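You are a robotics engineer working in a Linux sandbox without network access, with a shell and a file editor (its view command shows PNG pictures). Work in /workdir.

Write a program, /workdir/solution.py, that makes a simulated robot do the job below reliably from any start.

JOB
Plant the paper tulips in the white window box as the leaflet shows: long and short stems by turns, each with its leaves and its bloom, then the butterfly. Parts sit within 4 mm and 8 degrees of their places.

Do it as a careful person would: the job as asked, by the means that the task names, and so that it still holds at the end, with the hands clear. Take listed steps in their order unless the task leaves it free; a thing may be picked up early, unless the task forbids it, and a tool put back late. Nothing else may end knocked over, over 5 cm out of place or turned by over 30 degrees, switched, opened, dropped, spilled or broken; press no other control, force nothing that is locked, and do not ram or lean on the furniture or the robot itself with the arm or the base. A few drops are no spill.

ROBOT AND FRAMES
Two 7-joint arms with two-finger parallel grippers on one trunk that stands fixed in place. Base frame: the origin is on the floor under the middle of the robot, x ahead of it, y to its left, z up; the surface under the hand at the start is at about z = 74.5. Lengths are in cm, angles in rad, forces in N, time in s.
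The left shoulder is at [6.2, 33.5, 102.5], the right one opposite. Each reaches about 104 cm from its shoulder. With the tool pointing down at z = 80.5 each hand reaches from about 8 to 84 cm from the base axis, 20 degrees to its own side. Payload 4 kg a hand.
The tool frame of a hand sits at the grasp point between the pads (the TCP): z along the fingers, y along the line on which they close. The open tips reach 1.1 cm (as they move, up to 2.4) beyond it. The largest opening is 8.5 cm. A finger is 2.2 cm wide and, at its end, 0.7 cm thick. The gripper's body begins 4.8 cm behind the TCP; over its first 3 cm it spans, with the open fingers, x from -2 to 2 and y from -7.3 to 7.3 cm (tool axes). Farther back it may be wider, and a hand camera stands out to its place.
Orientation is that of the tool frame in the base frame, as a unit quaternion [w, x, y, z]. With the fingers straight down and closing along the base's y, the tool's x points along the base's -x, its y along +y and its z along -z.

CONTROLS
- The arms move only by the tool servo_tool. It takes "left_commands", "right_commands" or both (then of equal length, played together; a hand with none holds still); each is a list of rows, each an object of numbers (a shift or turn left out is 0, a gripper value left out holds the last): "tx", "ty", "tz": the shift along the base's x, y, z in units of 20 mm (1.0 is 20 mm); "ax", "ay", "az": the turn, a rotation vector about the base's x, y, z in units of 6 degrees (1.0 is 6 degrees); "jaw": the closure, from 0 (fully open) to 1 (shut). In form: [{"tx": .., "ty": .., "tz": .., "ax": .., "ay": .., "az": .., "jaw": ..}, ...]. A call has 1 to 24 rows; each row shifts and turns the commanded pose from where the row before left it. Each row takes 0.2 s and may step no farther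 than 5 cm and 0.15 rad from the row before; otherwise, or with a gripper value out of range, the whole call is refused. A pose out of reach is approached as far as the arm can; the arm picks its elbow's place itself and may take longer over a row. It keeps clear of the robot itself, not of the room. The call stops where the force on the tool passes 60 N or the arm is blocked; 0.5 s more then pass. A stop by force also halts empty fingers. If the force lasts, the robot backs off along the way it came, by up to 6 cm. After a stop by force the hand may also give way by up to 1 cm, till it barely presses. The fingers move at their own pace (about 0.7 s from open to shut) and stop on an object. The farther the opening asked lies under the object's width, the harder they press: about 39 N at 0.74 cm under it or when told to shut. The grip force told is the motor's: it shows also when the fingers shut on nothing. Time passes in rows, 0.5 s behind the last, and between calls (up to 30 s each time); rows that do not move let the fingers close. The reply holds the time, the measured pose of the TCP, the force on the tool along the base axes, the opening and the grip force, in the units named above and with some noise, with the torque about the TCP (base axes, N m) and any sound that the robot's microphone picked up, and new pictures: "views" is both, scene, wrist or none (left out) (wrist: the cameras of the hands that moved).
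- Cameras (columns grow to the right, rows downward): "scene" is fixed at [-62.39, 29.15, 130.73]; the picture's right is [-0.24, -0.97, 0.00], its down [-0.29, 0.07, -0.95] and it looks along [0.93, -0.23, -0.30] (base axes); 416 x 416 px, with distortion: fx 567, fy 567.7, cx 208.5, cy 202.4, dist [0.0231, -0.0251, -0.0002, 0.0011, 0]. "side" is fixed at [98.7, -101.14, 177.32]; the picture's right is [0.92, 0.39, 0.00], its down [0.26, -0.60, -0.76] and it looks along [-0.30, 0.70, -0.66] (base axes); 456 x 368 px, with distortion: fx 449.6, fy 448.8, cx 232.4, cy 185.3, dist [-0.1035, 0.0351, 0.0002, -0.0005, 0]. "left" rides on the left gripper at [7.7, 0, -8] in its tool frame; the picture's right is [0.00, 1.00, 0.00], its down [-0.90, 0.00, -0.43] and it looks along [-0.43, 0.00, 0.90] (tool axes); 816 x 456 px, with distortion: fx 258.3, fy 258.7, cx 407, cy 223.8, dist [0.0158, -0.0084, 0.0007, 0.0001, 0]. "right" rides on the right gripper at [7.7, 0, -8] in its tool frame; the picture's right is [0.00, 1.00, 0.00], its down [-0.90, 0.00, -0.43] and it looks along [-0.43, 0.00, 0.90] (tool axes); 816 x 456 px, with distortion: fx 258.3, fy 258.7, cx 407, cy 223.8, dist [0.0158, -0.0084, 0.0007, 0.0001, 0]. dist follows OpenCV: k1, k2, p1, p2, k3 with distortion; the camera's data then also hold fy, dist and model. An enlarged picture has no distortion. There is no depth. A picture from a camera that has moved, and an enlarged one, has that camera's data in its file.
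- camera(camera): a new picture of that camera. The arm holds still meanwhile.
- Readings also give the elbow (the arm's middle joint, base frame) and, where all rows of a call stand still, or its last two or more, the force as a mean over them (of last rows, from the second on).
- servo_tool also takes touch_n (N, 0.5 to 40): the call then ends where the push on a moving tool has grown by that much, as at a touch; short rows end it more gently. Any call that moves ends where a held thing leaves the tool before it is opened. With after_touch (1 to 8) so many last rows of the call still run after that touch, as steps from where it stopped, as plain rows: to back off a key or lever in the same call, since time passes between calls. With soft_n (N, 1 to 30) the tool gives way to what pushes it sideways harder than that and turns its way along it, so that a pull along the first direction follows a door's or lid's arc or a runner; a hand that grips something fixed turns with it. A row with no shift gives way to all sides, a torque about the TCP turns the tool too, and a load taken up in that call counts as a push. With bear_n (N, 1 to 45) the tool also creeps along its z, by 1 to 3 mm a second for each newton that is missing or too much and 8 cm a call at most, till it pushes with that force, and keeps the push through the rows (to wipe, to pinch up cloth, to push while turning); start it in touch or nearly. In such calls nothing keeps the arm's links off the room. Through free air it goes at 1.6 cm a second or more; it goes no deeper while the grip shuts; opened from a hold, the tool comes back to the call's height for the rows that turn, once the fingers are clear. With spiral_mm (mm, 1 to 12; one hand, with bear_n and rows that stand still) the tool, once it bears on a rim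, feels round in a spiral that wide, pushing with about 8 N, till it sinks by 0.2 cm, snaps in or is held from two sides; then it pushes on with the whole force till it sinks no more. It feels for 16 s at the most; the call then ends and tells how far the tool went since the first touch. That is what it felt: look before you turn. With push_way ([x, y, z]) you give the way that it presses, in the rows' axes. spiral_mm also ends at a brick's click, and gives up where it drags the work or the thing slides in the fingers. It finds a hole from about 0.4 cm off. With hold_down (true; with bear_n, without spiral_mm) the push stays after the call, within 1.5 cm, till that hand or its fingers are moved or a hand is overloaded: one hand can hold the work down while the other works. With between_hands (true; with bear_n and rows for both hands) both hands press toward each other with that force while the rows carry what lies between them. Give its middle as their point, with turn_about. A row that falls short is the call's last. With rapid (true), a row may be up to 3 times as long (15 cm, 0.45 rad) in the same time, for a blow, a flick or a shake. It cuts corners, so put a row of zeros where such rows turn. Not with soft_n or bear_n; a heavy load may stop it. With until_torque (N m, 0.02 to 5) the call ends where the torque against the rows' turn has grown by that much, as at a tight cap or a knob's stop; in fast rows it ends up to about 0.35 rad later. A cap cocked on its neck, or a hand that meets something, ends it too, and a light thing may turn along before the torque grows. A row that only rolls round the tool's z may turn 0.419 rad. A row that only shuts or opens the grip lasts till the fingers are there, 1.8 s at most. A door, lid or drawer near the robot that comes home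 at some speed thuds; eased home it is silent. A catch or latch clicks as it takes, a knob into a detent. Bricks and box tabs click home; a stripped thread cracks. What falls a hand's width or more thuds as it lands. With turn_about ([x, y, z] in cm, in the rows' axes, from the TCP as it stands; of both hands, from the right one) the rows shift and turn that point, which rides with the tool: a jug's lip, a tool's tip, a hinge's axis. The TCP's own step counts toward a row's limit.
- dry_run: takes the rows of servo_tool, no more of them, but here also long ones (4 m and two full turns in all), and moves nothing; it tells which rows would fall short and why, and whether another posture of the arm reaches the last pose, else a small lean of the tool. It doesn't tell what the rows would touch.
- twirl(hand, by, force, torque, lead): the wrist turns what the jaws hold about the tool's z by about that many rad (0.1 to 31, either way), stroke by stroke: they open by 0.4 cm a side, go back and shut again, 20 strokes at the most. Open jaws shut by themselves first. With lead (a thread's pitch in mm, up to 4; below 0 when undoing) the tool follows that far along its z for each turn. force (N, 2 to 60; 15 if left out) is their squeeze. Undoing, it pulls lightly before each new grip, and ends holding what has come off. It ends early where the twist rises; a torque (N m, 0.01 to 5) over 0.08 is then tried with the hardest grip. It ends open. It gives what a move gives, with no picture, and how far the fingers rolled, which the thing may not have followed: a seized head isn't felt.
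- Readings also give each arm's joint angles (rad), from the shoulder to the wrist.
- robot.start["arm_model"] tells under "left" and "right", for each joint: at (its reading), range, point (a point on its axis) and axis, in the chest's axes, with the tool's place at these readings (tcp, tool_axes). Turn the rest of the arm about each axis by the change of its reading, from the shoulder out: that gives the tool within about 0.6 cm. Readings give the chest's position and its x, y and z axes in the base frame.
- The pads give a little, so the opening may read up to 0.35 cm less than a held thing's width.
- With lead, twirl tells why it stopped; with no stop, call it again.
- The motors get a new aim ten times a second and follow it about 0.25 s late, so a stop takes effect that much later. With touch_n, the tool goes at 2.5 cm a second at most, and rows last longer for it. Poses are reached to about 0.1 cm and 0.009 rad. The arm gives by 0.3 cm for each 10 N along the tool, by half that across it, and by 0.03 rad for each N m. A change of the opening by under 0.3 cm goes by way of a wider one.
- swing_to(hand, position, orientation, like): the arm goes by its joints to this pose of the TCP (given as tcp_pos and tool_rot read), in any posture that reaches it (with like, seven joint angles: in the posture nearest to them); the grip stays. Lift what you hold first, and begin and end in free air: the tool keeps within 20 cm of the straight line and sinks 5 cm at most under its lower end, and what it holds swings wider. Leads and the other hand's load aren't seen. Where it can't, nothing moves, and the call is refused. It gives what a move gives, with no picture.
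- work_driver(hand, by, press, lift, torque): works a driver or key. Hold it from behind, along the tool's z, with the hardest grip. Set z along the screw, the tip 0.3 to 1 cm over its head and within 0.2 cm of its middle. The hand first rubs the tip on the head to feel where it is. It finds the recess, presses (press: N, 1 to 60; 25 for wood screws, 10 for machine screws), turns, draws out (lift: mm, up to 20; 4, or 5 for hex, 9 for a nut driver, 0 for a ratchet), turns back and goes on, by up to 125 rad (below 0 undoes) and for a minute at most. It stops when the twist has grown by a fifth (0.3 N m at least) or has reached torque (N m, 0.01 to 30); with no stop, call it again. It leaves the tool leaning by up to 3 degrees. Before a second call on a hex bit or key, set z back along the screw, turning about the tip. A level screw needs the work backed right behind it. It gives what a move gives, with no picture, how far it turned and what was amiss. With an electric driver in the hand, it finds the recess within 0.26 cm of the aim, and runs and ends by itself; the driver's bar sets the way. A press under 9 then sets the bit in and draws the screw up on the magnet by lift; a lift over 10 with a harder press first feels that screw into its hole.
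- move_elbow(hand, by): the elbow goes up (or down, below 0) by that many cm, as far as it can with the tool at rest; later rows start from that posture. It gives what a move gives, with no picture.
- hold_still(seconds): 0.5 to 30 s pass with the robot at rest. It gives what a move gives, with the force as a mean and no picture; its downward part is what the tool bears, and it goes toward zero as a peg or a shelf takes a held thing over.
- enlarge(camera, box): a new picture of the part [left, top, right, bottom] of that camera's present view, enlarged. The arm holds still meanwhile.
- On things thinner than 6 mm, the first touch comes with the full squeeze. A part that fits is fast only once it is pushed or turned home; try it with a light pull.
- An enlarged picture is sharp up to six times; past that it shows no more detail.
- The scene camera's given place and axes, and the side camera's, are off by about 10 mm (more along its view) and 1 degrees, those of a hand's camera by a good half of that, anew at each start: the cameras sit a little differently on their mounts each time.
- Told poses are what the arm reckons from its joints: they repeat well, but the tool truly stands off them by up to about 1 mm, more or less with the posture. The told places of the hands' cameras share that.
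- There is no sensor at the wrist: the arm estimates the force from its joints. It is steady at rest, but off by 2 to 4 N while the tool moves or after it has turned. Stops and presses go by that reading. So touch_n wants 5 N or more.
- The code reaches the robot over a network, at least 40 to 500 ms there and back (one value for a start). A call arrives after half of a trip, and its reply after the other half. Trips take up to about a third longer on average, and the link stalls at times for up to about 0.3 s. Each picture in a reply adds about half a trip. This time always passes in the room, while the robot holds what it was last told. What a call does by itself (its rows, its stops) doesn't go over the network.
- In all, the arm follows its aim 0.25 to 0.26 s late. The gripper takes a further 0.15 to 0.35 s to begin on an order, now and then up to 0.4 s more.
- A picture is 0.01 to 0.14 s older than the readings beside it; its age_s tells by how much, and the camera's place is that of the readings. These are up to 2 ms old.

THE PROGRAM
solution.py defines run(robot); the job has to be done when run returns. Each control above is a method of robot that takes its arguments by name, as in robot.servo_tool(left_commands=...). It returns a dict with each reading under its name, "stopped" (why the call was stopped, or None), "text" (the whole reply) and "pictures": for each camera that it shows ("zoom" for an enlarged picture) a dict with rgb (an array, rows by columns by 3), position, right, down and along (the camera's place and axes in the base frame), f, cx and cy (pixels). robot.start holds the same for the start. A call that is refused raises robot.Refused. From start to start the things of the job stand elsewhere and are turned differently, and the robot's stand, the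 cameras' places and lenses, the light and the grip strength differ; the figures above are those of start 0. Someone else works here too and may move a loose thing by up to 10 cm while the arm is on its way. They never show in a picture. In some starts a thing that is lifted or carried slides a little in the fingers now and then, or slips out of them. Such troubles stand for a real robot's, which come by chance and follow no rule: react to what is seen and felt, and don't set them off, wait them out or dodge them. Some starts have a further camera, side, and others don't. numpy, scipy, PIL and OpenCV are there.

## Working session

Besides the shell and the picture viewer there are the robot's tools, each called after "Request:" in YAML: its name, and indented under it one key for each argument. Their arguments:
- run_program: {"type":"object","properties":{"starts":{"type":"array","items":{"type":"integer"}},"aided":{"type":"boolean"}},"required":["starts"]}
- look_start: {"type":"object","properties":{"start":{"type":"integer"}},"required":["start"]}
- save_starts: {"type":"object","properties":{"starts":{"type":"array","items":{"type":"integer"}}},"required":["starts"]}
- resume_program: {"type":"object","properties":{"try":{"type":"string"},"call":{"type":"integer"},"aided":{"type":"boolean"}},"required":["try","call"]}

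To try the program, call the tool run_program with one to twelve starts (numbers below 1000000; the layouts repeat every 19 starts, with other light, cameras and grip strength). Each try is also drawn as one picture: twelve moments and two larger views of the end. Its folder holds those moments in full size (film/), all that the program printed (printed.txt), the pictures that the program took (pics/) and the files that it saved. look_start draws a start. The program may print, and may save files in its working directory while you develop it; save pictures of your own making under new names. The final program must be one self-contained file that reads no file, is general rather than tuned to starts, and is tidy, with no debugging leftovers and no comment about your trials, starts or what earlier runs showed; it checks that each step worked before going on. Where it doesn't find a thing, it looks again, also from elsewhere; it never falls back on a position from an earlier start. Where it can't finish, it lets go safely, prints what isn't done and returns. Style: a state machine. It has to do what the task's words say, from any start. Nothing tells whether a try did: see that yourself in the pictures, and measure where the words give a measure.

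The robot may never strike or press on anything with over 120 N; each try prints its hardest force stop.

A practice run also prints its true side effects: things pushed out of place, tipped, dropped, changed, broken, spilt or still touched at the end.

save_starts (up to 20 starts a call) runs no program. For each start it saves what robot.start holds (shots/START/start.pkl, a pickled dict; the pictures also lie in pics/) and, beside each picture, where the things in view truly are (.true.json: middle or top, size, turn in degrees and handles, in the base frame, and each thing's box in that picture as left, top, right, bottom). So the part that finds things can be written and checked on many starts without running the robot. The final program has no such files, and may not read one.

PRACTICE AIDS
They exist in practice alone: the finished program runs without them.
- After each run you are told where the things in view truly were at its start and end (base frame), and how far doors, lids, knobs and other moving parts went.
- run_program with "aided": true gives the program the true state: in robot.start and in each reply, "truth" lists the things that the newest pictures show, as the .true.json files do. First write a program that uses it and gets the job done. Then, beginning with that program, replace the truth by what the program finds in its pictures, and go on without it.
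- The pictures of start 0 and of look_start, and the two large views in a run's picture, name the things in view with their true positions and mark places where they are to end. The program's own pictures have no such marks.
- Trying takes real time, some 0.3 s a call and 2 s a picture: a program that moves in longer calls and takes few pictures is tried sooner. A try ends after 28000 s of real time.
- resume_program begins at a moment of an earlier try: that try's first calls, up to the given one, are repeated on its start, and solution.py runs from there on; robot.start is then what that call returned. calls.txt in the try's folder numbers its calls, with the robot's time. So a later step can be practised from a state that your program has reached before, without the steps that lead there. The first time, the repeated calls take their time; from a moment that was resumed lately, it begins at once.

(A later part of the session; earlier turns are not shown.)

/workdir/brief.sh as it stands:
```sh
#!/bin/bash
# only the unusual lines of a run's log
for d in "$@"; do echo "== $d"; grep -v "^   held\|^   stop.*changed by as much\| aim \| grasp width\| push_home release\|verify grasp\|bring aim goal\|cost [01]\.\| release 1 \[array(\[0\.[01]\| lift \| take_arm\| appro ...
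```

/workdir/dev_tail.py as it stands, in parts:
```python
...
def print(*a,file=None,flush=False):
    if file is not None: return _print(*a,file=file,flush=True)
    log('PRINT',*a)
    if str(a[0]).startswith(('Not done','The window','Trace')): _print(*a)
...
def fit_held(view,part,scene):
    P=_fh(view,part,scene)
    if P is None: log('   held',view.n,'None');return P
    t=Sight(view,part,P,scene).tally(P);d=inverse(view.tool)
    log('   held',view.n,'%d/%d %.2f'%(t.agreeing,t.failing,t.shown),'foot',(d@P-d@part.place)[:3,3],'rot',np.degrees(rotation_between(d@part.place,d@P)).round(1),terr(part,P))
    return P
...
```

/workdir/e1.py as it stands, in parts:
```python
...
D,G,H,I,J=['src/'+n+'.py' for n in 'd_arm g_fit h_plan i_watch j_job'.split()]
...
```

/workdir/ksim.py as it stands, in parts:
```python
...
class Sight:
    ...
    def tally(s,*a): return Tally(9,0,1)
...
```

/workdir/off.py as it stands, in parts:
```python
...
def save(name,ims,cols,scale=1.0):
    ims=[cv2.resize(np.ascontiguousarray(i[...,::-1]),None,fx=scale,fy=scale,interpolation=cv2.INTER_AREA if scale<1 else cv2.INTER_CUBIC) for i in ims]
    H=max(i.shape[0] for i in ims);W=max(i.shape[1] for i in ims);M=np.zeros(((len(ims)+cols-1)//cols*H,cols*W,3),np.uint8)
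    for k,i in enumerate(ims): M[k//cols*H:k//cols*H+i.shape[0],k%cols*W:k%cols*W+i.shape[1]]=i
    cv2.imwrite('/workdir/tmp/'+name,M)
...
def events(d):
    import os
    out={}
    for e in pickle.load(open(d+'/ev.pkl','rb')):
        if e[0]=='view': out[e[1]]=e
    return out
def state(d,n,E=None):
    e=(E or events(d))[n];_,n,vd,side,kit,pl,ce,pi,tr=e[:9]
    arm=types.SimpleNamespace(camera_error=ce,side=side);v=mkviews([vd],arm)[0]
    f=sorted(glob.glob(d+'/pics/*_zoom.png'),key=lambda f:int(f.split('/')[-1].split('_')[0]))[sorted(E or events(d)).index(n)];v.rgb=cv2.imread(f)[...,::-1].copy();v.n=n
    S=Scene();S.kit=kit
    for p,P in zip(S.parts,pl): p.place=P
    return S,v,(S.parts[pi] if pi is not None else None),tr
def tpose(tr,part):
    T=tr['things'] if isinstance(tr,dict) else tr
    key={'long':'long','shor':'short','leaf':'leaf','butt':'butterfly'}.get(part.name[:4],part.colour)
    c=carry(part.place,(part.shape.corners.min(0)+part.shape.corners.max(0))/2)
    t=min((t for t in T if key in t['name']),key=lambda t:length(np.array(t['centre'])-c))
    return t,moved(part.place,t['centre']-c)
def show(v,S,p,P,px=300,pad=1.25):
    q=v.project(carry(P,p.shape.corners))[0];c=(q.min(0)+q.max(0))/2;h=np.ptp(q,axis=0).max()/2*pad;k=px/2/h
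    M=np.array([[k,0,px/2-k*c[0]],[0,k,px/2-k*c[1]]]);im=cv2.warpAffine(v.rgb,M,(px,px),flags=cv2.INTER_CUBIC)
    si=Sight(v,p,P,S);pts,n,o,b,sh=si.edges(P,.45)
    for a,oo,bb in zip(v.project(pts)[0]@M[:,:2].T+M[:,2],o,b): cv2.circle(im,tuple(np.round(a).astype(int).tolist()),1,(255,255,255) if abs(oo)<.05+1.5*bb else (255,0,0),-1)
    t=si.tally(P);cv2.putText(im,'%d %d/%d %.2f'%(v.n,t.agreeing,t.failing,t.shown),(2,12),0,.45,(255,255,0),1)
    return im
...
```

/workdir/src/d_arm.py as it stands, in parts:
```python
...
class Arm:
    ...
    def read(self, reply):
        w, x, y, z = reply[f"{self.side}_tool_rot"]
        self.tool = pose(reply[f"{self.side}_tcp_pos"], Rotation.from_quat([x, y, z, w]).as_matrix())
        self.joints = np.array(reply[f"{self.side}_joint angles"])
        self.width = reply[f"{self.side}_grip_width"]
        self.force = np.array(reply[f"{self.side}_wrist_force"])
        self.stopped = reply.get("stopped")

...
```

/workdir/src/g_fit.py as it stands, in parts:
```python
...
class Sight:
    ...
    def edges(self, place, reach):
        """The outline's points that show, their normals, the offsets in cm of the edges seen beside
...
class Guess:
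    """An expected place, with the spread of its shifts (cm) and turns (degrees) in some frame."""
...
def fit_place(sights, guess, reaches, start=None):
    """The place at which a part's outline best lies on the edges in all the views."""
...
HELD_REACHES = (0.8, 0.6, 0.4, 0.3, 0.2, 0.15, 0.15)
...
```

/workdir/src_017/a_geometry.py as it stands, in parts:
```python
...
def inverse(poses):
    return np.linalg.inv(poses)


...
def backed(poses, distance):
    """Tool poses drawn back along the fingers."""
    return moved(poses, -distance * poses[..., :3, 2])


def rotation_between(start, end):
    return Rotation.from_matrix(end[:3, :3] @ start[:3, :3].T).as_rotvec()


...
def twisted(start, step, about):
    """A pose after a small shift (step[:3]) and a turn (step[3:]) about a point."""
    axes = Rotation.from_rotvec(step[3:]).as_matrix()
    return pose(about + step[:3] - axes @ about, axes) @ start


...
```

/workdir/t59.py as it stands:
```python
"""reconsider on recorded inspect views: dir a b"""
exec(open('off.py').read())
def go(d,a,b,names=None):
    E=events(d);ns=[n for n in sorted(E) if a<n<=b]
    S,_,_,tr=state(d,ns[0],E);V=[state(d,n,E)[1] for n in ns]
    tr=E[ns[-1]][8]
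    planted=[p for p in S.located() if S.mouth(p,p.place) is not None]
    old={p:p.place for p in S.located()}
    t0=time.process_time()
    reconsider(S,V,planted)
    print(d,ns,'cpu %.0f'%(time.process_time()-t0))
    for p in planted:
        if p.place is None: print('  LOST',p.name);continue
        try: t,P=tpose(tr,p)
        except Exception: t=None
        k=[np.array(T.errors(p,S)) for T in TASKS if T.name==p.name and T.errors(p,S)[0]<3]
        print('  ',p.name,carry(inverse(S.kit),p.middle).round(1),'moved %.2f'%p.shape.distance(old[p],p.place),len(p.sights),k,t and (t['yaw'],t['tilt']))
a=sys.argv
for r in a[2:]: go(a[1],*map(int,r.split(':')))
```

Request:
run_program:
  starts: [14,19,24,26,30,35]
  aided: true

```text
start 14: the program ran to its end; ended at 920 s after 461 calls; force stops 0; side effects: none; picture: runs/018_start14/film.png
truly, at the start (base frame, cm): long paper stem middle [37.7, 12.5, 83.4], turned -90.0 degrees; paper leaf pair middle [24.1, -15.4, 78.9], turned 78.0 degrees; red paper tulip middle [24.4, -23.0, 77.9], turned -171.0 degrees; short paper stem middle [27.7, 12.5, 81.9], turned -90.0 degrees; paper leaf pair middle [37.7, -48.9, 78.9], turned 84.0 degrees; yellow paper tulip middle [24.6, 7.8, 77.9], turned 102.0 degrees; long paper stem middle [42.7, 12.5, 83.4], turned -90.0 degrees; paper leaf pair middle [39.7, -38.6, 78.9], turned -78.0 degrees; pink paper tulip middle [35.7, -27.4, 77.9], turned 124.0 degrees; short paper stem middle [32.7, 12.5, 81.9], turned -90.0 degrees; paper leaf pair middle [47.7, -49.0, 78.9], turned 162.0 degrees; purple paper tulip middle [26.2, -2.9, 77.9], turned -143.0 degrees; long paper stem middle [47.7, 12.5, 83.4], turned -90.0 degrees; paper leaf pair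 middle [57.6, -42.7, 78.9], turned -125.0 degrees; orange paper tulip middle [34.8, -11.1, 77.9], turned -168.0 degrees; blue butterfly pick middle [33.7, -4.5, 75.9], turned 69.0 degrees
truly, at the end (base frame, cm): long paper stem middle [44.3, -23.5, 84.4], turned -100.0 degrees; paper leaf pair middle [44.3, -12.5, 83.4], turned 90.0 degrees; red paper tulip middle [44.3, -1.4, 92.9], turned -180.0 degrees; short paper stem middle [44.3, -18.0, 82.9], turned -69.0 degrees; paper leaf pair middle [44.3, -1.4, 83.4], turned 91.0 degrees; yellow paper tulip middle [44.3, -7.0, 89.9], turned 90.0 degrees; long paper stem middle [44.3, -12.5, 84.4], turned -124.0 degrees; paper leaf pair middle [44.2, -6.9, 83.4], turned -91.0 degrees; pink paper tulip middle [44.2, -12.5, 92.9], turned 90.0 degrees; short paper stem middle [44.3, -7.0, 82.9], turned -80.0 degrees; paper leaf pair middle [44.2, -23.5, 83.4], turned 95.0 degrees; purple paper tulip middle [44.2, -18.0, 89.9], turned 180.0 degrees; long paper stem middle [44.3, -1.4, 84.4], turned -88.0 degrees; paper leaf pair middle [44.3, -18.0, 83.4], turned -89.0 degrees; orange paper tulip middle [44.3, -23.5, 92.9], turned -180.0 degrees; blue butterfly pick middle [43.7, -29.2, 82.3], turned -89.0 degrees
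The window box is planted.

start 19: the program ran to its end; ended at 870 s after 437 calls; force stops 0; side effects: none; picture: runs/018_start19/film.png
truly, at the start (base frame, cm): long paper stem middle [42.6, 10.8, 83.4], turned -45.0 degrees; paper leaf pair middle [81.0, -33.6, 78.9], turned -104.0 degrees; red paper tulip middle [67.1, -20.4, 77.9], turned 24.0 degrees; short paper stem middle [35.5, 3.7, 81.9], turned -45.0 degrees; paper leaf pair middle [74.5, -24.9, 78.9], turned 61.0 degrees; yellow paper tulip middle [46.5, -10.5, 77.9], turned -154.0 degrees; long paper stem middle [46.1, 14.3, 83.4], turned -45.0 degrees; paper leaf pair middle [89.6, -28.6, 78.9], turned 47.0 degrees; pink paper tulip middle [69.6, -28.4, 77.9], turned -28.0 degrees; short paper stem middle [39.1, 7.2, 81.9], turned -45.0 degrees; paper leaf pair middle [96.7, -11.0, 78.9], turned -75.0 degrees; purple paper tulip middle [50.0, -17.5, 77.9], turned 146.0 degrees; long paper stem middle [49.7, 17.9, 83.4], turned -45.0 degrees; paper leaf pair middle [94.5, -24.5, 78.9], turned 52.0 degrees; orange paper tulip middle [57.1, -18.8, 77.9], turned 157.0 degrees; blue butterfly pick middle [50.4, 24.4, 75.9], turned 130.0 degrees
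truly, at the end (base frame, cm): long paper stem middle [72.7, -10.1, 84.4], turned -40.0 degrees; paper leaf pair middle [61.0, 1.6, 83.4], turned -45.0 degrees; red paper tulip middle [57.1, 5.5, 92.9], turned 45.0 degrees; short paper stem middle [68.8, -6.2, 82.9], turned -50.0 degrees; paper leaf pair middle [68.8, -6.2, 83.4], turned 134.0 degrees; yellow paper tulip middle [60.9, 1.6, 89.9], turned -135.0 degrees; long paper stem middle [57.1, 5.5, 84.4], turned -44.0 degrees; paper leaf pair middle [57.0, 5.5, 83.4], turned 135.0 degrees; pink paper tulip middle [64.9, -2.3, 92.9], turned -45.0 degrees; short paper stem middle [60.9, 1.6, 82.9], turned -42.0 degrees; paper leaf pair middle [72.6, -10.1, 83.4], turned -45.0 degrees; purple paper tulip middle [68.7, -6.2, 89.9], turned 135.0 degrees; long paper stem middle [64.9, -2.3, 84.4], turned -40.0 degrees; paper leaf pair middle [64.9, -2.3, 83.4], turned 135.0 degrees; orange paper tulip middle [72.7, -10.1, 92.9], turned 135.0 degrees; blue butterfly pick middle [76.3, -14.4, 82.3], turned -45.0 degrees
The window box is planted.

start 24: the program ran to its end; ended at 1018 s after 436 calls; force stops 0; side effects: none; picture: runs/018_start24/film.png
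truly, at the start (base frame, cm): long paper stem middle [46.1, 7.2, 83.4], turned -45.0 degrees; paper leaf pair middle [79.3, -37.1, 78.9], turned 128.0 degrees; red paper tulip middle [64.5, -23.2, 77.9], turned -45.0 degrees; short paper stem middle [39.1, 0.2, 81.9], turned -45.0 degrees; paper leaf pair middle [73.0, -34.1, 78.9], turned -42.0 degrees; yellow paper tulip middle [43.1, -6.9, 77.9], turned -82.0 degrees; long paper stem middle [49.7, 10.8, 83.4], turned -45.0 degrees; paper leaf pair middle [90.2, -31.3, 78.9], turned 166.0 degrees; pink paper tulip middle [65.8, -32.7, 77.9], turned 24.0 degrees; short paper stem middle [42.6, 3.7, 81.9], turned -45.0 degrees; paper leaf pair middle [102.5, -19.5, 78.9], turned 82.0 degrees; purple paper tulip middle [57.0, -12.2, 77.9], turned 0.0 degrees; long paper stem middle [53.2, 14.3, 83.4], turned -45.0 degrees; paper leaf pair middle [70.9, -19.9, 78.9], turned -134.0 degrees; orange paper tulip middle [55.4, -22.3, 77.9], turned 149.0 degrees; blue butterfly pick middle [42.7, 11.1, 75.9], turned -50.0 degrees
truly, at the end (base frame, cm): long paper stem middle [76.1, -13.6, 84.4], turned -40.0 degrees; paper leaf pair middle [64.5, -2.0, 83.4], turned 134.0 degrees; red paper tulip middle [60.6, 1.9, 92.9], turned -45.0 degrees; short paper stem middle [64.5, -1.9, 82.9], turned -46.0 degrees; paper leaf pair middle [60.6, 1.9, 83.4], turned -45.0 degrees; yellow paper tulip middle [64.5, -1.9, 89.9], turned -45.0 degrees; long paper stem middle [60.6, 1.9, 84.4], turned -45.0 degrees; paper leaf pair middle [76.2, -13.6, 83.4], turned 136.0 degrees; pink paper tulip middle [68.4, -5.9, 92.9], turned -46.0 degrees; short paper stem middle [72.3, -9.7, 82.9], turned -56.0 degrees; paper leaf pair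 middle [72.2, -9.7, 83.4], turned 135.0 degrees; purple paper tulip middle [72.3, -9.7, 89.9], turned 44.0 degrees; long paper stem middle [68.4, -5.9, 84.4], turned -47.0 degrees; paper leaf pair middle [68.4, -5.8, 83.4], turned -45.0 degrees; orange paper tulip middle [76.1, -13.6, 92.9], turned 135.0 degrees; blue butterfly pick middle [79.8, -18.0, 82.3], turned -45.0 degrees
The window box is planted.

start 26: the program ran to its end; ended at 1132 s after 503 calls; force stops 0; side effects: none; picture: runs/018_start26/film.png
truly, at the start (base frame, cm): long paper stem middle [49.7, -3.4, 83.4], turned -45.0 degrees; paper leaf pair middle [81.4, -54.8, 78.9], turned 153.0 degrees; red paper tulip middle [60.2, -35.5, 77.9], turned -38.0 degrees; short paper stem middle [42.6, -10.4, 81.9], turned -45.0 degrees; paper leaf pair middle [89.0, -46.7, 78.9], turned 31.0 degrees; yellow paper tulip middle [49.3, -13.5, 77.9], turned -131.0 degrees; long paper stem middle [53.2, 0.2, 83.4], turned -45.0 degrees; paper leaf pair middle [76.0, -47.2, 78.9], turned 25.0 degrees; pink paper tulip middle [76.7, -33.5, 77.9], turned -51.0 degrees; short paper stem middle [46.1, -6.9, 81.9], turned -45.0 degrees; paper leaf pair middle [102.0, -27.2, 78.9], turned -130.0 degrees; purple paper tulip middle [58.2, -17.3, 77.9], turned 151.0 degrees; long paper stem middle [56.7, 3.7, 83.4], turned -45.0 degrees; paper leaf pair middle [105.9, -36.1, 78.9], turned -60.0 degrees; orange paper tulip middle [63.1, -28.8, 77.9], turned -45.0 degrees; blue butterfly pick middle [49.1, 7.1, 75.5], turned -69.0 degrees
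truly, at the end (base frame, cm): long paper stem middle [71.9, -16.4, 84.4], turned -47.0 degrees; paper leaf pair middle [72.0, -16.5, 83.4], turned 133.0 degrees; red paper tulip middle [64.2, -8.7, 92.9], turned -134.0 degrees; short paper stem middle [68.1, -12.5, 82.9], turned -40.0 degrees; paper leaf pair middle [64.2, -8.7, 83.4], turned 134.0 degrees; yellow paper tulip middle [68.1, -12.5, 89.9], turned -135.0 degrees; long paper stem middle [64.2, -8.7, 84.4], turned -43.0 degrees; paper leaf pair middle [68.1, -12.6, 83.4], turned 135.0 degrees; pink paper tulip middle [72.0, -16.4, 92.9], turned -136.0 degrees; short paper stem middle [75.8, -20.4, 82.9], turned -50.0 degrees; paper leaf pair middle [75.8, -20.4, 83.4], turned -45.0 degrees; purple paper tulip middle [75.8, -20.3, 89.9], turned 134.0 degrees; long paper stem middle [79.7, -24.2, 84.4], turned -56.0 degrees; paper leaf pair middle [79.7, -24.2, 83.4], turned -45.0 degrees; orange paper tulip middle [79.7, -24.2, 92.9], turned -46.0 degrees; blue butterfly pick middle [83.4, -28.6, 82.3], turned -44.0 degrees
The window box is planted.

start 30: the program ran to its end; ended at 904 s after 453 calls; force stops 0; side effects: none; picture: runs/018_start30/film.png
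truly, at the start (base frame, cm): long paper stem middle [37.7, 12.5, 83.4], turned -90.0 degrees; paper leaf pair middle [22.6, -36.4, 78.9], turned -37.0 degrees; red paper tulip middle [34.6, -23.5, 77.9], turned -50.0 degrees; short paper stem middle [27.7, 12.5, 81.9], turned -90.0 degrees; paper leaf pair middle [41.6, -37.9, 78.9], turned 54.0 degrees; yellow paper tulip middle [26.1, 3.6, 77.9], turned -6.0 degrees; long paper stem middle [42.7, 12.5, 83.4], turned -90.0 degrees; paper leaf pair middle [39.5, -46.3, 78.9], turned -143.0 degrees; pink paper tulip middle [30.4, -33.6, 77.9], turned 120.0 degrees; short paper stem middle [32.7, 12.5, 81.9], turned -90.0 degrees; paper leaf pair middle [61.5, -44.8, 78.9], turned -130.0 degrees; purple paper tulip middle [29.3, -8.0, 77.9], turned -90.0 degrees; long paper stem middle [47.7, 12.5, 83.4], turned -90.0 degrees; paper leaf pair middle [51.0, -43.9, 78.9], turned 23.0 degrees; orange paper tulip middle [29.3, -15.0, 77.9], turned -90.0 degrees; blue butterfly pick middle [35.8, -11.3, 75.9], turned 156.0 degrees
truly, at the end (base frame, cm): long paper stem middle [44.3, -23.5, 84.4], turned -89.0 degrees; paper leaf pair middle [44.3, -17.9, 83.4], turned -89.0 degrees; red paper tulip middle [44.2, -1.5, 92.9], turned -90.0 degrees; short paper stem middle [44.3, -18.0, 82.9], turned -78.0 degrees; paper leaf pair middle [44.2, -7.0, 83.4], turned 90.0 degrees; yellow paper tulip middle [44.3, -7.0, 89.9], turned 0.0 degrees; long paper stem middle [44.3, -12.5, 84.4], turned -90.0 degrees; paper leaf pair middle [44.2, -12.4, 83.4], turned -90.0 degrees; pink paper tulip middle [44.3, -12.4, 92.9], turned 90.0 degrees; short paper stem middle [44.3, -7.0, 82.9], turned -92.0 degrees; paper leaf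 pair middle [44.2, -23.4, 83.4], turned -90.0 degrees; purple paper tulip middle [44.2, -18.0, 89.9], turned -90.0 degrees; long paper stem middle [44.2, -1.5, 84.4], turned -101.0 degrees; paper leaf pair middle [44.3, -1.5, 83.4], turned 90.0 degrees; orange paper tulip middle [44.3, -23.5, 92.9], turned -90.0 degrees; blue butterfly pick middle [43.7, -29.2, 82.3], turned -92.0 degrees
The window box is planted.

start 35: the program ran to its end; ended at 1038 s after 495 calls; force stops 0; side effects: none; picture: runs/018_start35/film.png
truly, at the start (base frame, cm): long paper stem middle [46.1, 0.2, 83.4], turned -45.0 degrees; paper leaf pair middle [91.1, -43.5, 78.9], turned -67.0 degrees; red paper tulip middle [58.8, -29.4, 77.9], turned 114.0 degrees; short paper stem middle [39.1, -6.9, 81.9], turned -45.0 degrees; paper leaf pair middle [84.4, -37.4, 78.9], turned 120.0 degrees; yellow paper tulip middle [49.4, -9.3, 77.9], turned -21.0 degrees; long paper stem middle [49.7, 3.7, 83.4], turned -45.0 degrees; paper leaf pair middle [104.5, -24.0, 78.9], turned -150.0 degrees; pink paper tulip middle [62.6, -35.1, 77.9], turned 23.0 degrees; short paper stem middle [42.6, -3.4, 81.9], turned -45.0 degrees; paper leaf pair middle [102.7, -31.0, 78.9], turned -146.0 degrees; purple paper tulip middle [55.6, -13.6, 77.9], turned 57.0 degrees; long paper stem middle [53.2, 7.2, 83.4], turned -45.0 degrees; paper leaf pair middle [66.5, -24.0, 78.9], turned 70.0 degrees; orange paper tulip middle [61.5, -18.4, 77.9], turned -135.0 degrees; blue butterfly pick middle [34.5, -1.7, 75.7], turned -54.0 degrees
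truly, at the end (base frame, cm): long paper stem middle [60.6, -5.1, 84.4], turned -37.0 degrees; paper leaf pair middle [60.6, -5.1, 83.4], turned -46.0 degrees; red paper tulip middle [60.6, -5.2, 92.9], turned 134.0 degrees; short paper stem middle [64.5, -9.0, 82.9], turned -41.0 degrees; paper leaf pair middle [64.5, -9.0, 83.4], turned 135.0 degrees; yellow paper tulip middle [64.5, -9.1, 89.9], turned -46.0 degrees; long paper stem middle [68.4, -12.9, 84.4], turned -42.0 degrees; paper leaf pair middle [76.2, -20.7, 83.4], turned -45.0 degrees; pink paper tulip middle [68.4, -12.9, 92.9], turned 44.0 degrees; short paper stem middle [72.3, -16.8, 82.9], turned -38.0 degrees; paper leaf pair middle [72.3, -16.8, 83.4], turned -46.0 degrees; purple paper tulip middle [72.3, -16.8, 89.9], turned 44.0 degrees; long paper stem middle [76.2, -20.7, 84.4], turned -47.0 degrees; paper leaf pair middle [68.5, -12.9, 83.4], turned 135.0 degrees; orange paper tulip middle [76.2, -20.7, 92.9], turned 135.0 degrees; blue butterfly pick middle [79.8, -25.1, 82.3], turned -45.0 degrees
The window box is planted.
```

```bash
cd /workdir; ./brief.sh runs/018_start*
```

```text
== runs/018_start14
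5 84s survey missing [] kit [44.2  -1.41 75.4 ] -89.90 cam [ 0.32 -0.16 -0.53] [-0.12 -0.09 -0.87] cpu 60
205 418s choose -> inspect [('long stem', array([11., -0.,  9.]))] 
205 444s inspect missing [] 
375 704s choose butterfly [ 3.4 -9.5  0.8] cost 12.3 right w 0.8 tilt 5 az 68 up 0.10 cpu 20
391 764s release 1 [] err [ 0.01  0.09 -0.07] tilt 84.6/85 yaw 169/-13.0 
394 764s choose -> inspect [('butterfly', array([ 33.9, -10.5,   0.6]))] 
   refused 400 swing_to it found no way there; nothing moved
   refused 401 swing_to it found no way there; nothing moved
   refused 403 swing_to it found no way there; nothing moved
   refused 405 swing_to it found no way there; nothing moved
   refused 407 swing_to it found no way there; nothing moved
   refused 411 swing_to it found no way there; nothing moved
   noway 0 411
394 797s inspect missing [] 
415 797s choose butterfly [ 34.  -10.6   0.9] cost 3.0 right w 0.8 tilt 53 az 179 up 0.06 
438 846s choose -> inspect [('long stem', array([ 0., -0.,  9.])), ('long stem', array([22., -0.,  9.])), ('long stem', array([11., -0.,  9.])), ('short stem', array([16.
438 909s inspect missing [] cpu 9
460 909s choose -> finish [] 
PRINT The window box is planted.
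== runs/018_start19
5 65s survey missing [] kit [57.07  5.52 75.4 ] -44.96 cam [-0.28  0.01 -0.72] [ 0.01  0.05 -0.18] cpu 46
108 237s release 1 [array([0., 0.])] err [ 0.06  0.04 -0.  ] tilt 0.0/0 yaw -45/-42.0 
178 361s choose leaf pair [47.7  5.3  2.8] cost 2.5 right w 2.55 tilt 41 az 20 up 1.00 
198 401s choose leaf pair [33.8 -9.2  2.8] cost 2.7 right w 2.55 tilt 54 az 16 up 1.00 
219 442s release 1 [array([0.  , 0.12])] err [0.05 0.16 0.  ] tilt 0.0/0 yaw -45/134.0 
222 442s choose leaf pair [39.7 16.4  2.8] cost 3.3 right w 2.55 tilt 41 az 73 up 1.00 
355 656s choose butterfly [-18.    9.6   0.7] cost 15.3 left w 0.8 tilt 20 az -50 up 0.10 cpu 30
PRINT left camera: too few views of the holes
391 772s release 1 [] err [ 0.03 -0.04 -0.1 ] tilt 6.2/4 yaw 178/0.0 
421 829s choose -> inspect [('long stem', array([11., -0.,  9.])), ('long stem', array([ 0., -0.,  9.])), ('long stem', array([22. , -0. ,  9.1])), ('short stem', array([
421 863s inspect missing [] cpu 5
436 863s choose -> finish [] 
PRINT The window box is planted.
== runs/018_start24
5 79s survey missing [] kit [60.62  2.   75.41] -45.00 cam [ 0.12  0.37 -0.04] [ 0.35  0.17 -0.08] cpu 50
194 455s choose leaf pair [44.8 14.4  2.8] cost 2.3 right w 2.55 tilt 54 az 50 up 1.00 
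218 508s choose leaf pair [44.4 -2.6  2.8] cost 6.9 right w 0.7 tilt 36 az 63 up 1.00 cpu 30
232 567s release 1 [] err [-0.05 -0.03  0.02] tilt 0.0/0 yaw -20/160.0 
   refused 281 swing_to it found no way there; nothing moved
374 829s choose butterfly [-19.3  -7.2   0.8] cost 9.5 right w 0.8 tilt 34 az 83 up 0.10 cpu 21
390 889s release 1 [] err [ 0.    0.12 -0.01] tilt 2.0/1 yaw -151/30.0 
411 930s choose -> inspect [('long stem', array([11. , -0. ,  9.1])), ('long stem', array([ 0. , -0. ,  9.1])), ('long stem', array([22., -0.,  9.])), ('short stem', arra
411 992s inspect missing [] cpu 8
432 992s choose -> finish [] 
PRINT The window box is planted.
== runs/018_start26
5 82s survey missing [] kit [64.3  -8.8  75.42] -45.11 cam [-0.16 -0.04  0.01] [-0.2  -0.46  0.05] cpu 74
178 396s choose leaf pair [ 44.9 -20.5   2.7] cost 6.8 right w 0.7 tilt 26 az 73 up 1.00 cpu 31
195 462s release 1 [] err [ 0.1  -0.1   0.02] tilt 0.1/0 yaw 161/162.0 
220 503s choose leaf pair [39.9 13.8  2.7] cost 8.0 right w 0.7 tilt 48 az 75 up 1.00 cpu 30
235 564s release 1 [] err [ 0.37 -0.   -0.  ] tilt 0.1/0 yaw 44/-137.0 
239 569s verify choose err [ 0.37 -0.   -0.  ] tilt 0.1/0 yaw 44/-137.0 
240 569s choose -> inspect [('leaf pair', array([ 34.1, -10.4,   2.7]))] 
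240 580s inspect missing [] 
266 616s choose leaf pair [49.  10.2  2.6] cost 7.7 right w 2.55 tilt 67 az 60 up 1.00 cpu 30
281 678s release 1 [] err [ 0.19 -0.15  0.06] tilt 0.0/0 yaw -49/-49.0 
   sound 304 ['heard: thud']
419 935s insert try_again left [-0.04  0.04  2.78] f [-0.3 -0.6 -0.5] 
PRINT the orange bloom did not go home
441 961s choose butterfly [-22.3  -0.5   0.3] cost 9.9 right w 0.8 tilt 37 az 66 up 0.04 cpu 29
457 1028s release 1 [] err [ 0.07 -0.2  -0.01] tilt 2.9/2 yaw 39/-136.0 
480 1074s choose -> inspect [('long stem', array([22. , -0. ,  9.1])), ('long stem', array([11. , -0. ,  9.1])), ('long stem', array([ 0., -0.,  9.])), ('short stem', arr
480 1114s inspect missing [] cpu 11
499 1114s choose -> finish [] 
PRINT The window box is planted.
== runs/018_start30
5 95s survey missing [] kit [44.07 -1.43 75.48] -90.01 cam [-0.29 -0.2   0.54] [ 0.02  0.17 -0.25] cpu 54
60 162s release 1 [array([0., 0.])] err [-0.13  0.07  0.08] tilt 0.0/0 yaw -90/-92.0 
81 196s release 1 [array([0., 0.])] err [-0.13  0.07  0.08] tilt 0.0/0 yaw -90/-90.0 
167 346s verify choose err [-0.19  0.12  0.05] tilt 0.4/0 yaw -128/54.0 
168 346s choose -> inspect [('long stem', array([ 0. , -0. ,  9.1]))] 
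168 371s inspect missing [] 
198 413s release 1 [array([0.  , 0.19])] err [-0.13 -0.03  0.08] tilt 0.0/0 yaw -90/90.0 
242 485s choose leaf pair [43.3 17.3  2.8] cost 2.1 right w 2.55 tilt 14 az 48 up 1.00 
376 688s choose butterfly [ 8.9 -8.1  0.9] cost 9.3 right w 0.8 tilt 19 az 21 up 0.11 cpu 28
392 753s release 1 [] err [-0.29 -0.2   0.04] tilt 84.4/85 yaw -11/168.0 
395 753s choose -> inspect [('butterfly', array([ 17. , -10.6,   0.7]))] 
395 780s inspect missing [] 
405 780s choose butterfly [ 16.8 -10.4   0.8] cost 3.8 right w 0.8 tilt 50 az 0 up 0.10 
432 839s choose -> inspect [('long stem', array([11. , -0. ,  9.1])), ('long stem', array([22. , -0. ,  9.1])), ('long stem', array([ 0. , -0. ,  9.1])), ('short stem', a
432 896s inspect missing [] cpu 8
452 896s choose -> finish [] 
PRINT The window box is planted.
== runs/018_start35
5 84s survey missing [] kit [60.59 -5.18 75.37] -45.10 cam [-0.08 -0.02 -0.5 ] [-0.37  0.24  0.01] cpu 49
178 387s release 1 [array([0.  , 0.18])] err [-0.03 -0.18 -0.03] tilt 0.0/0 yaw 135/135.0 
   refused 193 swing_to it found no way there; nothing moved
   refused 194 swing_to it found no way there; nothing moved
   refused 196 swing_to it found no way there; nothing moved
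   refused 198 swing_to it found no way there; nothing moved
   refused 200 swing_to it found no way there; nothing moved
   refused 201 swing_to it found no way there; nothing moved
   refused 202 swing_to it found no way there; nothing moved
   refused 203 swing_to it found no way there; nothing moved
   refused 205 swing_to it found no way there; nothing moved
220 454s choose leaf pair [48.1 11.5  2.8] cost 7.0 right w 0.7 tilt 48 az 60 up 1.00 cpu 27
236 520s release 1 [] err [-0.05 -0.03 -0.12] tilt 0.1/0 yaw 72/-109.0 
263 566s choose leaf pair [44.4 17.7  2.8] cost 8.3 right w 0.7 tilt 75 az 69 up 1.00 cpu 28
279 626s release 1 [] err [-0.08 -0.1  -0.06] tilt 0.1/0 yaw -108/-109.0 
421 854s choose butterfly [-21.1 -17.2   0.6] cost 10.0 right w 0.8 tilt 16 az 63 up 0.07 cpu 24
443 927s release 1 [] err [-0.   -0.14 -0.07] tilt 3.5/3 yaw 15/-165.0 
472 987s choose -> inspect [('long stem', array([ 0. , -0. ,  9.1])), ('long stem', array([22. , -0. ,  9.1])), ('long stem', array([11. , -0. ,  9.1])), ('short stem', a
472 1023s inspect missing [] cpu 9
491 1023s choose -> finish [] 
PRINT The window box is planted.
```

```bash
cd /workdir; grep -n -B8 -A8 "thud" runs/018_start26/log.txt | cut -c1-200; cat t53.py; OMP_NUM_THREADS=1 python t53.py runs/018_start14 230 461 | cut -c1-200 | tail -30
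```

```text
117-293 699s bring aim goal tilt 65 az 86 
118-   held 296 71/10 0.98 foot [-0.01  0.01 -0.03] rot [0.  0.1 0.2] err [ 0.38  0.32 -0.05] tilt 0.4/10 yaw -45/-46.0
119-294 700s aim mouth [ 0.    0.   12.51] 
120-   stop 299 the force on the tool changed by as much [ 77.19 -26.79  95.64] [-0.1  0.1  1.5]
121-   stop 300 the force on the tool changed by as much [ 77.23 -26.78  95.63] [-0.4 -1.4  2.3]
122-   stop 301 the force on the tool changed by as much [ 77.17 -26.78  95.61] [-1.4  0.3  2. ]
123-   stop 302 the force on the tool changed by as much [ 77.17 -26.69  95.56] [-0.1  0.3  3.1]
124-   stop 303 the force on the tool changed by as much [ 77.17 -26.68  95.52] [-1.5 -0.2  4.5]
125:   sound 304 ['heard: thud']
126-298 728s push_home release left [0.03 0.   0.14] f [-0.6 -2.   4.4] 
127-307 732s release 1 [array([0.14, 0.3 ])] err [-0.08 -0.18  0.16] tilt 0.0/0 yaw -45/-45.0 
128-310 732s choose yellow bloom [ -7.1 -13.9   2.4] cost 0.5 right w 3.55 tilt 29 az 3 up 1.00 
129-314 746s verify grasp err [ 0.06 -0.05  0.03] tilt 0.1/0 yaw -132/-131.0 
130-315 752s grasp width 3.60 
131-   held 322 67/15 0.95 foot [-0.04 -0.01  0.02] rot [-0.5  0.1  0.2] err [ 0.05 -0.02  0.02] tilt 0.8/2 yaw -132/-131.0
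132-322 760s bring aim goal tilt 29 az 0 
133-   held 325 64/22 0.97 foot [-0.1   0.01 -0.06] rot [-1.3  0.9 -0.5] err [ 0.19 -0.12  0.01] tilt 1.0/1 yaw -134/-134.0
import pickle,glob,numpy as np,sys
np.set_printoptions(precision=1,suppress=True,linewidth=200)
d=sys.argv[1];a,b=map(int,sys.argv[2:4])
ev=pickle.load(open(d+'/ev.pkl','rb'))
last=[]
for e in ev:
    if e[0]=='move' and a<=e[1]<=b and 'M' in sys.argv[4:]: print('     move',e[1],e[2][0],np.array(e[3]),np.array(e[4]),e[5])
    if e[0]=='view' and e[-1]:
        T=e[-1]; T=T.get('things') if isinstance(T,dict) else T
        cur=[(t['name'],np.r_[t['centre'],t.get('yaw',0),t.get('tilt',0)]) for t in T]
        for k,v in cur:
            same=[w for n,w in last if n==k]
            if same and a<=e[1]<=b and not any((np.abs(v-w)<=[.3,.3,.3,6,5]).all() for w in same): print(e[1],k,min(same,key=lambda w:np.abs(w-v)[:3].sum()),'->',v)
        last=cur+[(n,w) for n,w in last if sum(k==n for k,_ in cur)<{'long paper stem':3,'short paper stem':2,'paper leaf pair':5}.get(n,1) and not any(k==n and np.abs(v-w)[:3].max()<1 for k,v in cur)]
240 paper leaf pair [ 44.3 -12.4  83.4  90.    0. ] -> [ 44.4 -18.   83.4 -89.    0. ]
249 paper leaf pair [ 47.6 -48.9  78.9 162.    1. ] -> [ 47.7 -48.9  80.9 162.    1. ]
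252 paper leaf pair [ 44.4 -18.   83.4 -89.    0. ] -> [ 44.2 -23.5  97.2  91.    1. ]
263 long paper stem [ 44.2 -23.4  84.4 -92.    0. ] -> [  44.2  -23.5   84.4 -100.     1. ]
263 paper leaf pair [ 44.4 -18.   83.4 -89.    0. ] -> [ 44.2 -23.5  83.4  95.    0. ]
272 yellow paper tulip [ 24.6   7.8  77.9 102.    0. ] -> [ 24.6   7.8  79.9 102.    0. ]
275 yellow paper tulip [ 24.6   7.8  79.9 102.    0. ] -> [44.2 -7.  93.2 90.   0. ]
285 yellow paper tulip [44.2 -7.  93.2 90.   0. ] -> [44.2 -7.  89.9 90.   0. ]
294 purple paper tulip [  26.2   -2.9   77.9 -143.     1. ] -> [  26.2   -2.8   79.9 -143.     1. ]
297 purple paper tulip [  26.2   -2.8   79.9 -143.     1. ] -> [  44.2  -18.    93.2 -180.     1. ]
305 purple paper tulip [  44.2  -18.    93.2 -180.     1. ] -> [ 44.2 -18.   89.9 180.    0. ]
314 red paper tulip [  24.4  -23.    77.9 -171.     1. ] -> [  24.4  -23.    79.9 -172.     0. ]
317 red paper tulip [  24.4  -23.    79.9 -172.     0. ] -> [  44.2   -1.5   96.1 -179.     1. ]
328 red paper tulip [  44.2   -1.5   96.1 -179.     1. ] -> [  44.3   -1.4   92.9 -180.     0. ]
340 pink paper tulip [ 35.7 -27.4  77.9 124.    0. ] -> [ 35.8 -27.4  79.9 124.    0. ]
343 pink paper tulip [ 35.8 -27.4  79.9 124.    0. ] -> [ 44.2 -12.5  96.1  90.    0. ]
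355 pink paper tulip [ 44.2 -12.5  96.1  90.    0. ] -> [ 44.2 -12.5  92.9  90.    0. ]
364 orange paper tulip [  34.8  -11.1   77.9 -168.     0. ] -> [  34.8  -11.1   79.9 -168.     1. ]
367 orange paper tulip [  34.8  -11.1   79.9 -168.     1. ] -> [  44.3  -23.5   96.2 -180.     0. ]
375 orange paper tulip [  44.3  -23.5   96.2 -180.     0. ] -> [  44.3  -23.5   92.9 -180.     0. ]
386 blue butterfly pick [33.7 -4.5 75.9 69.  85. ] -> [33.7 -4.4 81.9 69.  85. ]
389 blue butterfly pick [33.7 -4.4 81.9 69.  85. ] -> [ 33.9 -34.5  78.5 -12.   84. ]
394 blue butterfly pick [ 33.9 -34.5  78.5 -12.   84. ] -> [ 34.  -34.4  75.9 -13.   85. ]
426 blue butterfly pick [ 34.  -34.4  75.9 -13.   85. ] -> [ 33.9 -34.4  78.  -13.   84. ]
429 blue butterfly pick [ 33.9 -34.4  78.  -13.   84. ] -> [ 43.7 -29.1  89.4 -89.    0. ]
438 blue butterfly pick [ 43.7 -29.1  89.4 -89.    0. ] -> [ 43.7 -29.2  82.3 -89.    1. ]
```

```bash
cd /workdir; awk '$1>=240 && $1<=270 || /^   /' runs/018_start14/log.txt | awk '{n=($1 ~ /^[0-9]+$/)?$1:$2} n>=240 && n<=270' | cut -c1-200; OMP_NUM_THREADS=1 python t53.py runs/018_start14 252 263 M | cut -c1-200;  awk '{n=($1 ~ /^[0-9]+$/)?$1:$2} n>=275 && n<=308' runs/018_start26/log.txt | cut -c1-200; OMP_NUM_THREADS=1 python t53.py runs/018_start26 284 307 M | cut -c1-200
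```

```text
240 484s choose leaf pair [47.5  3.5  2.8] cost 1.1 right w 2.55 tilt 29 az -17 up 1.00 
241 490s verify grasp err [-0.05  0.09  0.03] tilt 0.4/0 yaw -17/162.0 
242 496s grasp width 2.56 
   held 249 82/5 0.98 foot [ 0.12  0.12 -0.18] rot [-2.8  2.8 -0.8] err [-0.01  0.01  0.12] tilt 3.6/1 yaw -17/162.0
249 503s bring aim goal tilt 29 az -88 
   held 252 71/8 0.93 foot [ 0.12 -0.04 -0.22] rot [1.6 3.1 0.9] err [ 0.06 -0.01  0.15] tilt 2.8/1 yaw -91/91.0
250 504s aim mouth [ 0.    0.   12.46] 
258 518s push_home release left [ 0.07 -0.03  0.19] f [0.2 0.8 3.8] 
260 523s release 1 [array([0.19, 0.14])] err [0.04 0.09 0.19] tilt 0.0/0 yaw -90/95.0 
263 523s choose yellow bloom [ -9.3 -19.6   2.4] cost 0.7 right w 3.55 tilt 15 az -168 up 1.00 
264 530s verify grasp err [-0.05  0.06  0.  ] tilt 0.0/0 yaw -78/102.0 
265 536s grasp width 3.65 
252 paper leaf pair [ 44.4 -18.   83.4 -89.    0. ] -> [ 44.2 -23.5  97.2  91.    1. ]
     move 253 r [ 46.8 -23.2  98.7] [-0.1 -1.  -1.5] 2.56
     move 254 r [ 46.7 -23.3  98.6] [ 1.2 -0.1 -0.6] 2.56
     move 255 r [ 46.7 -23.2  98.7] [ 0.  -0.4 -1.3] 2.56
     move 256 r [ 46.8 -23.2  98.7] [ 1.3  0.  -0.7] 2.56
     move 257 r [ 46.8 -23.3  98.6] [-0.3 -0.8 -1.6] 2.56
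     move 258 r [ 46.7 -23.2  96.6] [0.  1.1 2.2] 2.56
     move 259 r [ 46.8 -23.2  85.9] [ 0.4 -0.8  0.7] 2.56
     move 260 r [ 46.8 -23.3  85.6] [0.2 0.8 3.8] 2.56
     move 261 r [ 46.8 -23.3  85.6] [-0.2  1.2 -0.9] 3.81
     move 262 r [ 49.7 -23.   90.2] [-0.5 -0.3 -0.2] 3.81
263 long paper stem [ 44.2 -23.4  84.4 -92.    0. ] -> [  44.2  -23.5   84.4 -100.     1. ]
263 paper leaf pair [ 44.4 -18.   83.4 -89.    0. ] -> [ 44.2 -23.5  83.4  95.    0. ]
   held 276 66/8 0.90 foot [-0.    0.02 -0.03] rot [ 0.4 -0.1 -0.2] err [ 0.17 -0.26  0.02] tilt 0.4/1 yaw -60/-60.0
276 668s bring aim stage [ 34.  -10.5   0. ] up 1.00 tilt 68 az 73 
   held 279 69/4 0.91 foot [ 0.03  0.04 -0.06] rot [ 1.1 -0.8 -0.3] err [ 0.2  -0.22  0.1 ] tilt 0.9/0 yaw -47/-48.0
281 678s release 1 [] err [ 0.19 -0.15  0.06] tilt 0.0/0 yaw -49/-49.0 
284 678s choose leaf pair [ 33.9 -10.4   2.8] cost 0.8 right w 2.55 tilt 54 az 86 up 1.00 
285 684s verify grasp err [ 0.11 -0.11  0.05] tilt 0.1/0 yaw -50/-49.0 
286 692s grasp width 2.56 
   held 293 81/12 0.99 foot [ 0.19 -0.01 -0.1 ] rot [-0.5  9.9 -0.7] err [ 0.38  0.19 -0.11] tilt 9.9/0 yaw -47/-48.0
293 699s bring aim goal tilt 65 az 86 
   held 296 71/10 0.98 foot [-0.01  0.01 -0.03] rot [0.  0.1 0.2] err [ 0.38  0.32 -0.05] tilt 0.4/10 yaw -45/-46.0
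294 700s aim mouth [ 0.    0.   12.51] 
   stop 299 the force on the tool changed by as much [ 77.19 -26.79  95.64] [-0.1  0.1  1.5]
   stop 300 the force on the tool changed by as much [ 77.23 -26.78  95.63] [-0.4 -1.4  2.3]
   stop 301 the force on the tool changed by as much [ 77.17 -26.78  95.61] [-1.4  0.3  2. ]
   stop 302 the force on the tool changed by as much [ 77.17 -26.69  95.56] [-0.1  0.3  3.1]
   stop 303 the force on the tool changed by as much [ 77.17 -26.68  95.52] [-1.5 -0.2  4.5]
   sound 304 ['heard: thud']
298 728s push_home release left [0.03 0.   0.14] f [-0.6 -2.   4.4] 
307 732s release 1 [array([0.14, 0.3 ])] err [-0.08 -0.18  0.16] tilt 0.0/0 yaw -45/-45.0 
284 paper leaf pair [ 80.7 -40.1  80.7 -48.    0. ] -> [ 80.7 -40.   78.9 -49.    0. ]
     move 285 r [ 75.3 -45.   83.7] [-2.  -0.9 -1.2] 3.83
     move 287 r [ 75.7 -44.3  83.4] [-1.5  0.2 -1.8] 3.83
     move 288 r [ 78.6 -41.9  80.7] [ 0.2 -1.1  1.1] 3.83
     move 289 r [ 78.6 -41.9  80.7] [-0.8 -0.9  1.5] 2.56
     move 291 r [ 78.6 -41.9  82.7] [ 1.4  0.8 -1.8] 2.56
     move 292 r [ 78.6 -42.   82.7] [ 1.2  0.5 -1.8] 2.56
293 paper leaf pair [ 80.7 -40.   78.9 -48.    0. ] -> [ 80.7 -40.   80.9 -48.    0. ]
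     move 294 r [ 77.2 -26.7  98.5] [-0.2  0.  -1.2] 2.56
     move 295 r [ 77.3 -26.8  98.5] [-0.2  0.  -1.6] 2.56
296 paper leaf pair [ 75.7 -20.4  83.4 -45.    0. ] -> [ 79.5 -24.7  97.3 -46.   10. ]
     move 297 r [ 77.2 -26.8  98. ] [ 0.3 -0.9  0.2] 2.56
     move 298 r [ 77.1 -26.8  95.9] [0.7 0.7 0.9] 2.56
     move 299 r [ 77.2 -26.8  95.6] [-0.1  0.1  1.5] 2.56
     move 300 r [ 77.2 -26.8  95.6] [-0.4 -1.4  2.3] 2.56
     move 301 r [ 77.2 -26.8  95.6] [-1.4  0.3  2. ] 2.56
     move 302 r [ 77.2 -26.7  95.6] [-0.1  0.3  3.1] 2.56
     move 303 r [ 77.2 -26.7  95.5] [-1.5 -0.2  4.5] 2.56
     move 304 r [ 77.2 -26.8  95.4] [0.1 0.9 1.2] 2.48
     move 305 r [ 77.2 -26.8  88.2] [-1.  -1.9  1. ] 2.48
     move 306 r [ 77.2 -26.8  85.3] [0.4 1.8 2.9] 2.56
     move 307 r [ 77.2 -26.8  84.8] [-0.6 -2.   4.4] 2.59
```

```bash
cd /workdir; OMP_NUM_THREADS=1 timeout 550 python t59.py runs/018_start14 437:460; cat > t60.py <<'EOF'
exec(open('off.py').read())
d='runs/018_start26';E=events(d);ims=[]
for n in (290,293,296):
    if n not in E: print('no',n,[k for k in E if abs(k-n)<4]);continue
    S,v,p,tr=state(d,n,E)
    t,Pt=tpose(tr,p);print(n,t['centre'],t['yaw'],t['tilt'],'model err',(p.place-Pt)[:3,3])
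    sight=Sight(v,p,p.place,S);pads=backed(v.tool,-1.3)
    def slid(sag,*degrees): return twisted(p.place,np.r_[-sag*Z,pads[:3,:3]@np.radians(degrees)],pads[:3,3])
    def merit(place):
        _,_,offsets,blur,_=sight.edges(place,0.3);return (np.exp(-(offsets/(1.5*blur))**2)-0.3).sum()
    swung=[slid(sag,0,swing,0) for sag,swing in product((0,0.8,1.8),(0,-10,10,-25,25,-45,45))]
    for odds,spread,starts in [(1,(0.1,0.15,0.1,1.5,1.5,1.5),swung[:1]),(0.93,(0.25,0.25,0.25,5,5,5),swung[:3]),(0.82,(1,0.15,1,3,20,3),swung[:3])]:
        for s in starts:
            P=fit_place([sight],Guess(p.place,pads,spread),HELD_REACHES,s);D=inverse(v.tool)
            print('  ',odds,'%.1f'%merit(P),sight.tally(P),(D@P-D@p.place)[:3,3],np.degrees(rotation_between(D@p.place,D@P)).round(1))
    ims+=[show(v,S,p,p.place,400),show(v,S,p,fit_held(v,p,S),400)]
save('a.png',ims,2)
EOF
OMP_NUM_THREADS=1 python t60.py
```

```text
runs/018_start14 [438, 441, 446, 451, 456, 458, 460] cpu 5
   long stem [ 0. -0.  9.] moved 0.00 1 [array([0.01, 0.  ])] (-88.0, 0)
   long stem [22. -0.  9.] moved 0.00 0 [array([0.04, 0.  ])] (-100.0, 0)
   long stem [11. -0.  9.] moved 0.00 1 [array([0.04, 0.  ])] (-124.0, 0)
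   short stem [16.5 -0.   7.5] moved 0.00 0 [array([0.04, 0.  ])] (-69.0, 0)
   short stem [ 5.5 -0.   7.5] moved 0.00 0 [array([0.01, 0.  ])] (-80.0, 0)
   leaf pair [5.5 0.  7.3] moved 0.00 6 [array([0.06, 0.06])] (-91.0, 0)
   leaf pair [0.  0.  7.3] moved 0.00 6 [array([0.01, 0.61])] (91.0, 0)
   leaf pair [11.  -0.   7.3] moved 0.00 6 [array([0.01, 0.2 ])] (90.0, 0)
   leaf pair [16.5 -0.   7.3] moved 0.00 6 [array([0.01, 0.05])] (-89.0, 0)
   leaf pair [22.   0.   7.3] moved 0.32 6 [array([0.02, 4.25])] (95.0, 0)
   red bloom [-0.   0.  17.4] moved 0.00 6 [array([0.01, 0.03])] (-180.0, 0)
   yellow bloom [ 5.5  0.  14.4] moved 0.00 6 [array([0.03, 0.08])] (90.0, 0)
   pink bloom [11.   0.  17.4] moved 0.00 6 [array([0.03, 0.2 ])] (90.0, 0)
   purple bloom [16.5  0.  14.4] moved 0.00 6 [array([0.05, 0.07])] (180.0, 0)
   orange bloom [22.   0.  17.4] moved 0.00 6 [array([0.03, 0.18])] (-180.0, 0)
   butterfly [27.7 -0.4  8. ] moved 0.00 5 [array([0.03, 0.  ])] (-89.0, 1)
290 [80.7, -40.0, 78.9] -48.0 0 model err [ 0.11 -0.11  0.05]
   1 34.9 Tally(agreeing=73, failing=7, shown=np.float64(0.9876543209876543)) [-0.01  0.05  0.01] [-1.  -0.   0.4]
   0.93 35.6 Tally(agreeing=72, failing=8, shown=np.float64(0.9876543209876543)) [-0.01  0.06  0.01] [-1.5  0.4 -0.1]
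   0.93 35.7 Tally(agreeing=72, failing=8, shown=np.float64(0.9876543209876543)) [-0.01  0.06  0.01] [-1.6  0.4 -0.2]
   0.93 35.6 Tally(agreeing=72, failing=8, shown=np.float64(0.9876543209876543)) [-0.01  0.06  0.01] [-1.6  0.4 -0.2]
   0.82 37.8 Tally(agreeing=70, failing=10, shown=np.float64(0.9876543209876543)) [ 0.04  0.06 -0.  ] [-1.3  3.5  0.1]
   0.82 36.8 Tally(agreeing=68, failing=12, shown=np.float64(0.9876543209876543)) [ 0.05  0.06 -0.  ] [-1.3  3.7  0.1]
   0.82 37.5 Tally(agreeing=69, failing=11, shown=np.float64(0.9876543209876543)) [ 0.05  0.06 -0.01] [-1.3  3.9  0.1]
293 [80.7, -40.0, 80.9] -48.0 0 model err [ 0.07 -0.07  0.04]
   1 38.3 Tally(agreeing=76, failing=7, shown=np.float64(0.9880952380952381)) [-0.01 -0.01  0.01] [-0.1 -0.  -0. ]
   0.93 38.6 Tally(agreeing=75, failing=8, shown=np.float64(0.9880952380952381)) [-0.01 -0.    0.02] [-0.4  0.2 -0.5]
   0.93 38.6 Tally(agreeing=75, failing=8, shown=np.float64(0.9880952380952381)) [-0.01 -0.    0.02] [-0.4  0.2 -0.5]
   0.93 38.6 Tally(agreeing=75, failing=8, shown=np.float64(0.9880952380952381)) [-0.01 -0.    0.02] [-0.4  0.2 -0.5]
   0.82 40.4 Tally(agreeing=74, failing=11, shown=np.float64(0.9883720930232558)) [ 0.05 -0.01  0.01] [-0.2  3.8 -0.2]
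   0.82 40.5 Tally(agreeing=74, failing=10, shown=np.float64(0.9882352941176471)) [ 0.03 -0.01  0.02] [-0.2  2.7 -0.2]
   0.82 40.5 Tally(agreeing=74, failing=11, shown=np.float64(0.9883720930232558)) [ 0.06 -0.01  0.01] [-0.2  4.  -0.2]
296 [79.5, -24.7, 97.3] -46.0 10 model err [ 0.39  0.33 -0.07]
   1 40.5 Tally(agreeing=71, failing=10, shown=np.float64(0.9759036144578314)) [-0.01  0.01 -0.03] [0.  0.1 0.2]
   0.93 41.3 Tally(agreeing=70, failing=11, shown=np.float64(0.9878048780487805)) [ 0.01  0.01 -0.06] [0.9 0.7 1.1]
   0.93 41.4 Tally(agreeing=70, failing=11, shown=np.float64(0.9878048780487805)) [ 0.01  0.01 -0.06] [0.9 0.7 1.1]
   0.93 41.4 Tally(agreeing=70, failing=11, shown=np.float64(0.9878048780487805)) [ 0.01  0.01 -0.06] [0.9 0.7 1.1]
   0.82 41.2 Tally(agreeing=70, failing=11, shown=np.float64(0.9878048780487805)) [ 0.01  0.01 -0.06] [0.4 0.5 0.6]
   0.82 40.7 Tally(agreeing=70, failing=11, shown=np.float64(0.9878048780487805)) [-0.    0.01 -0.05] [0.5 0.1 0.7]
   0.82 42.2 Tally(agreeing=71, failing=11, shown=np.float64(0.9879518072289156)) [ 0.1   0.01 -0.17] [0.5 3.6 0.7]
```

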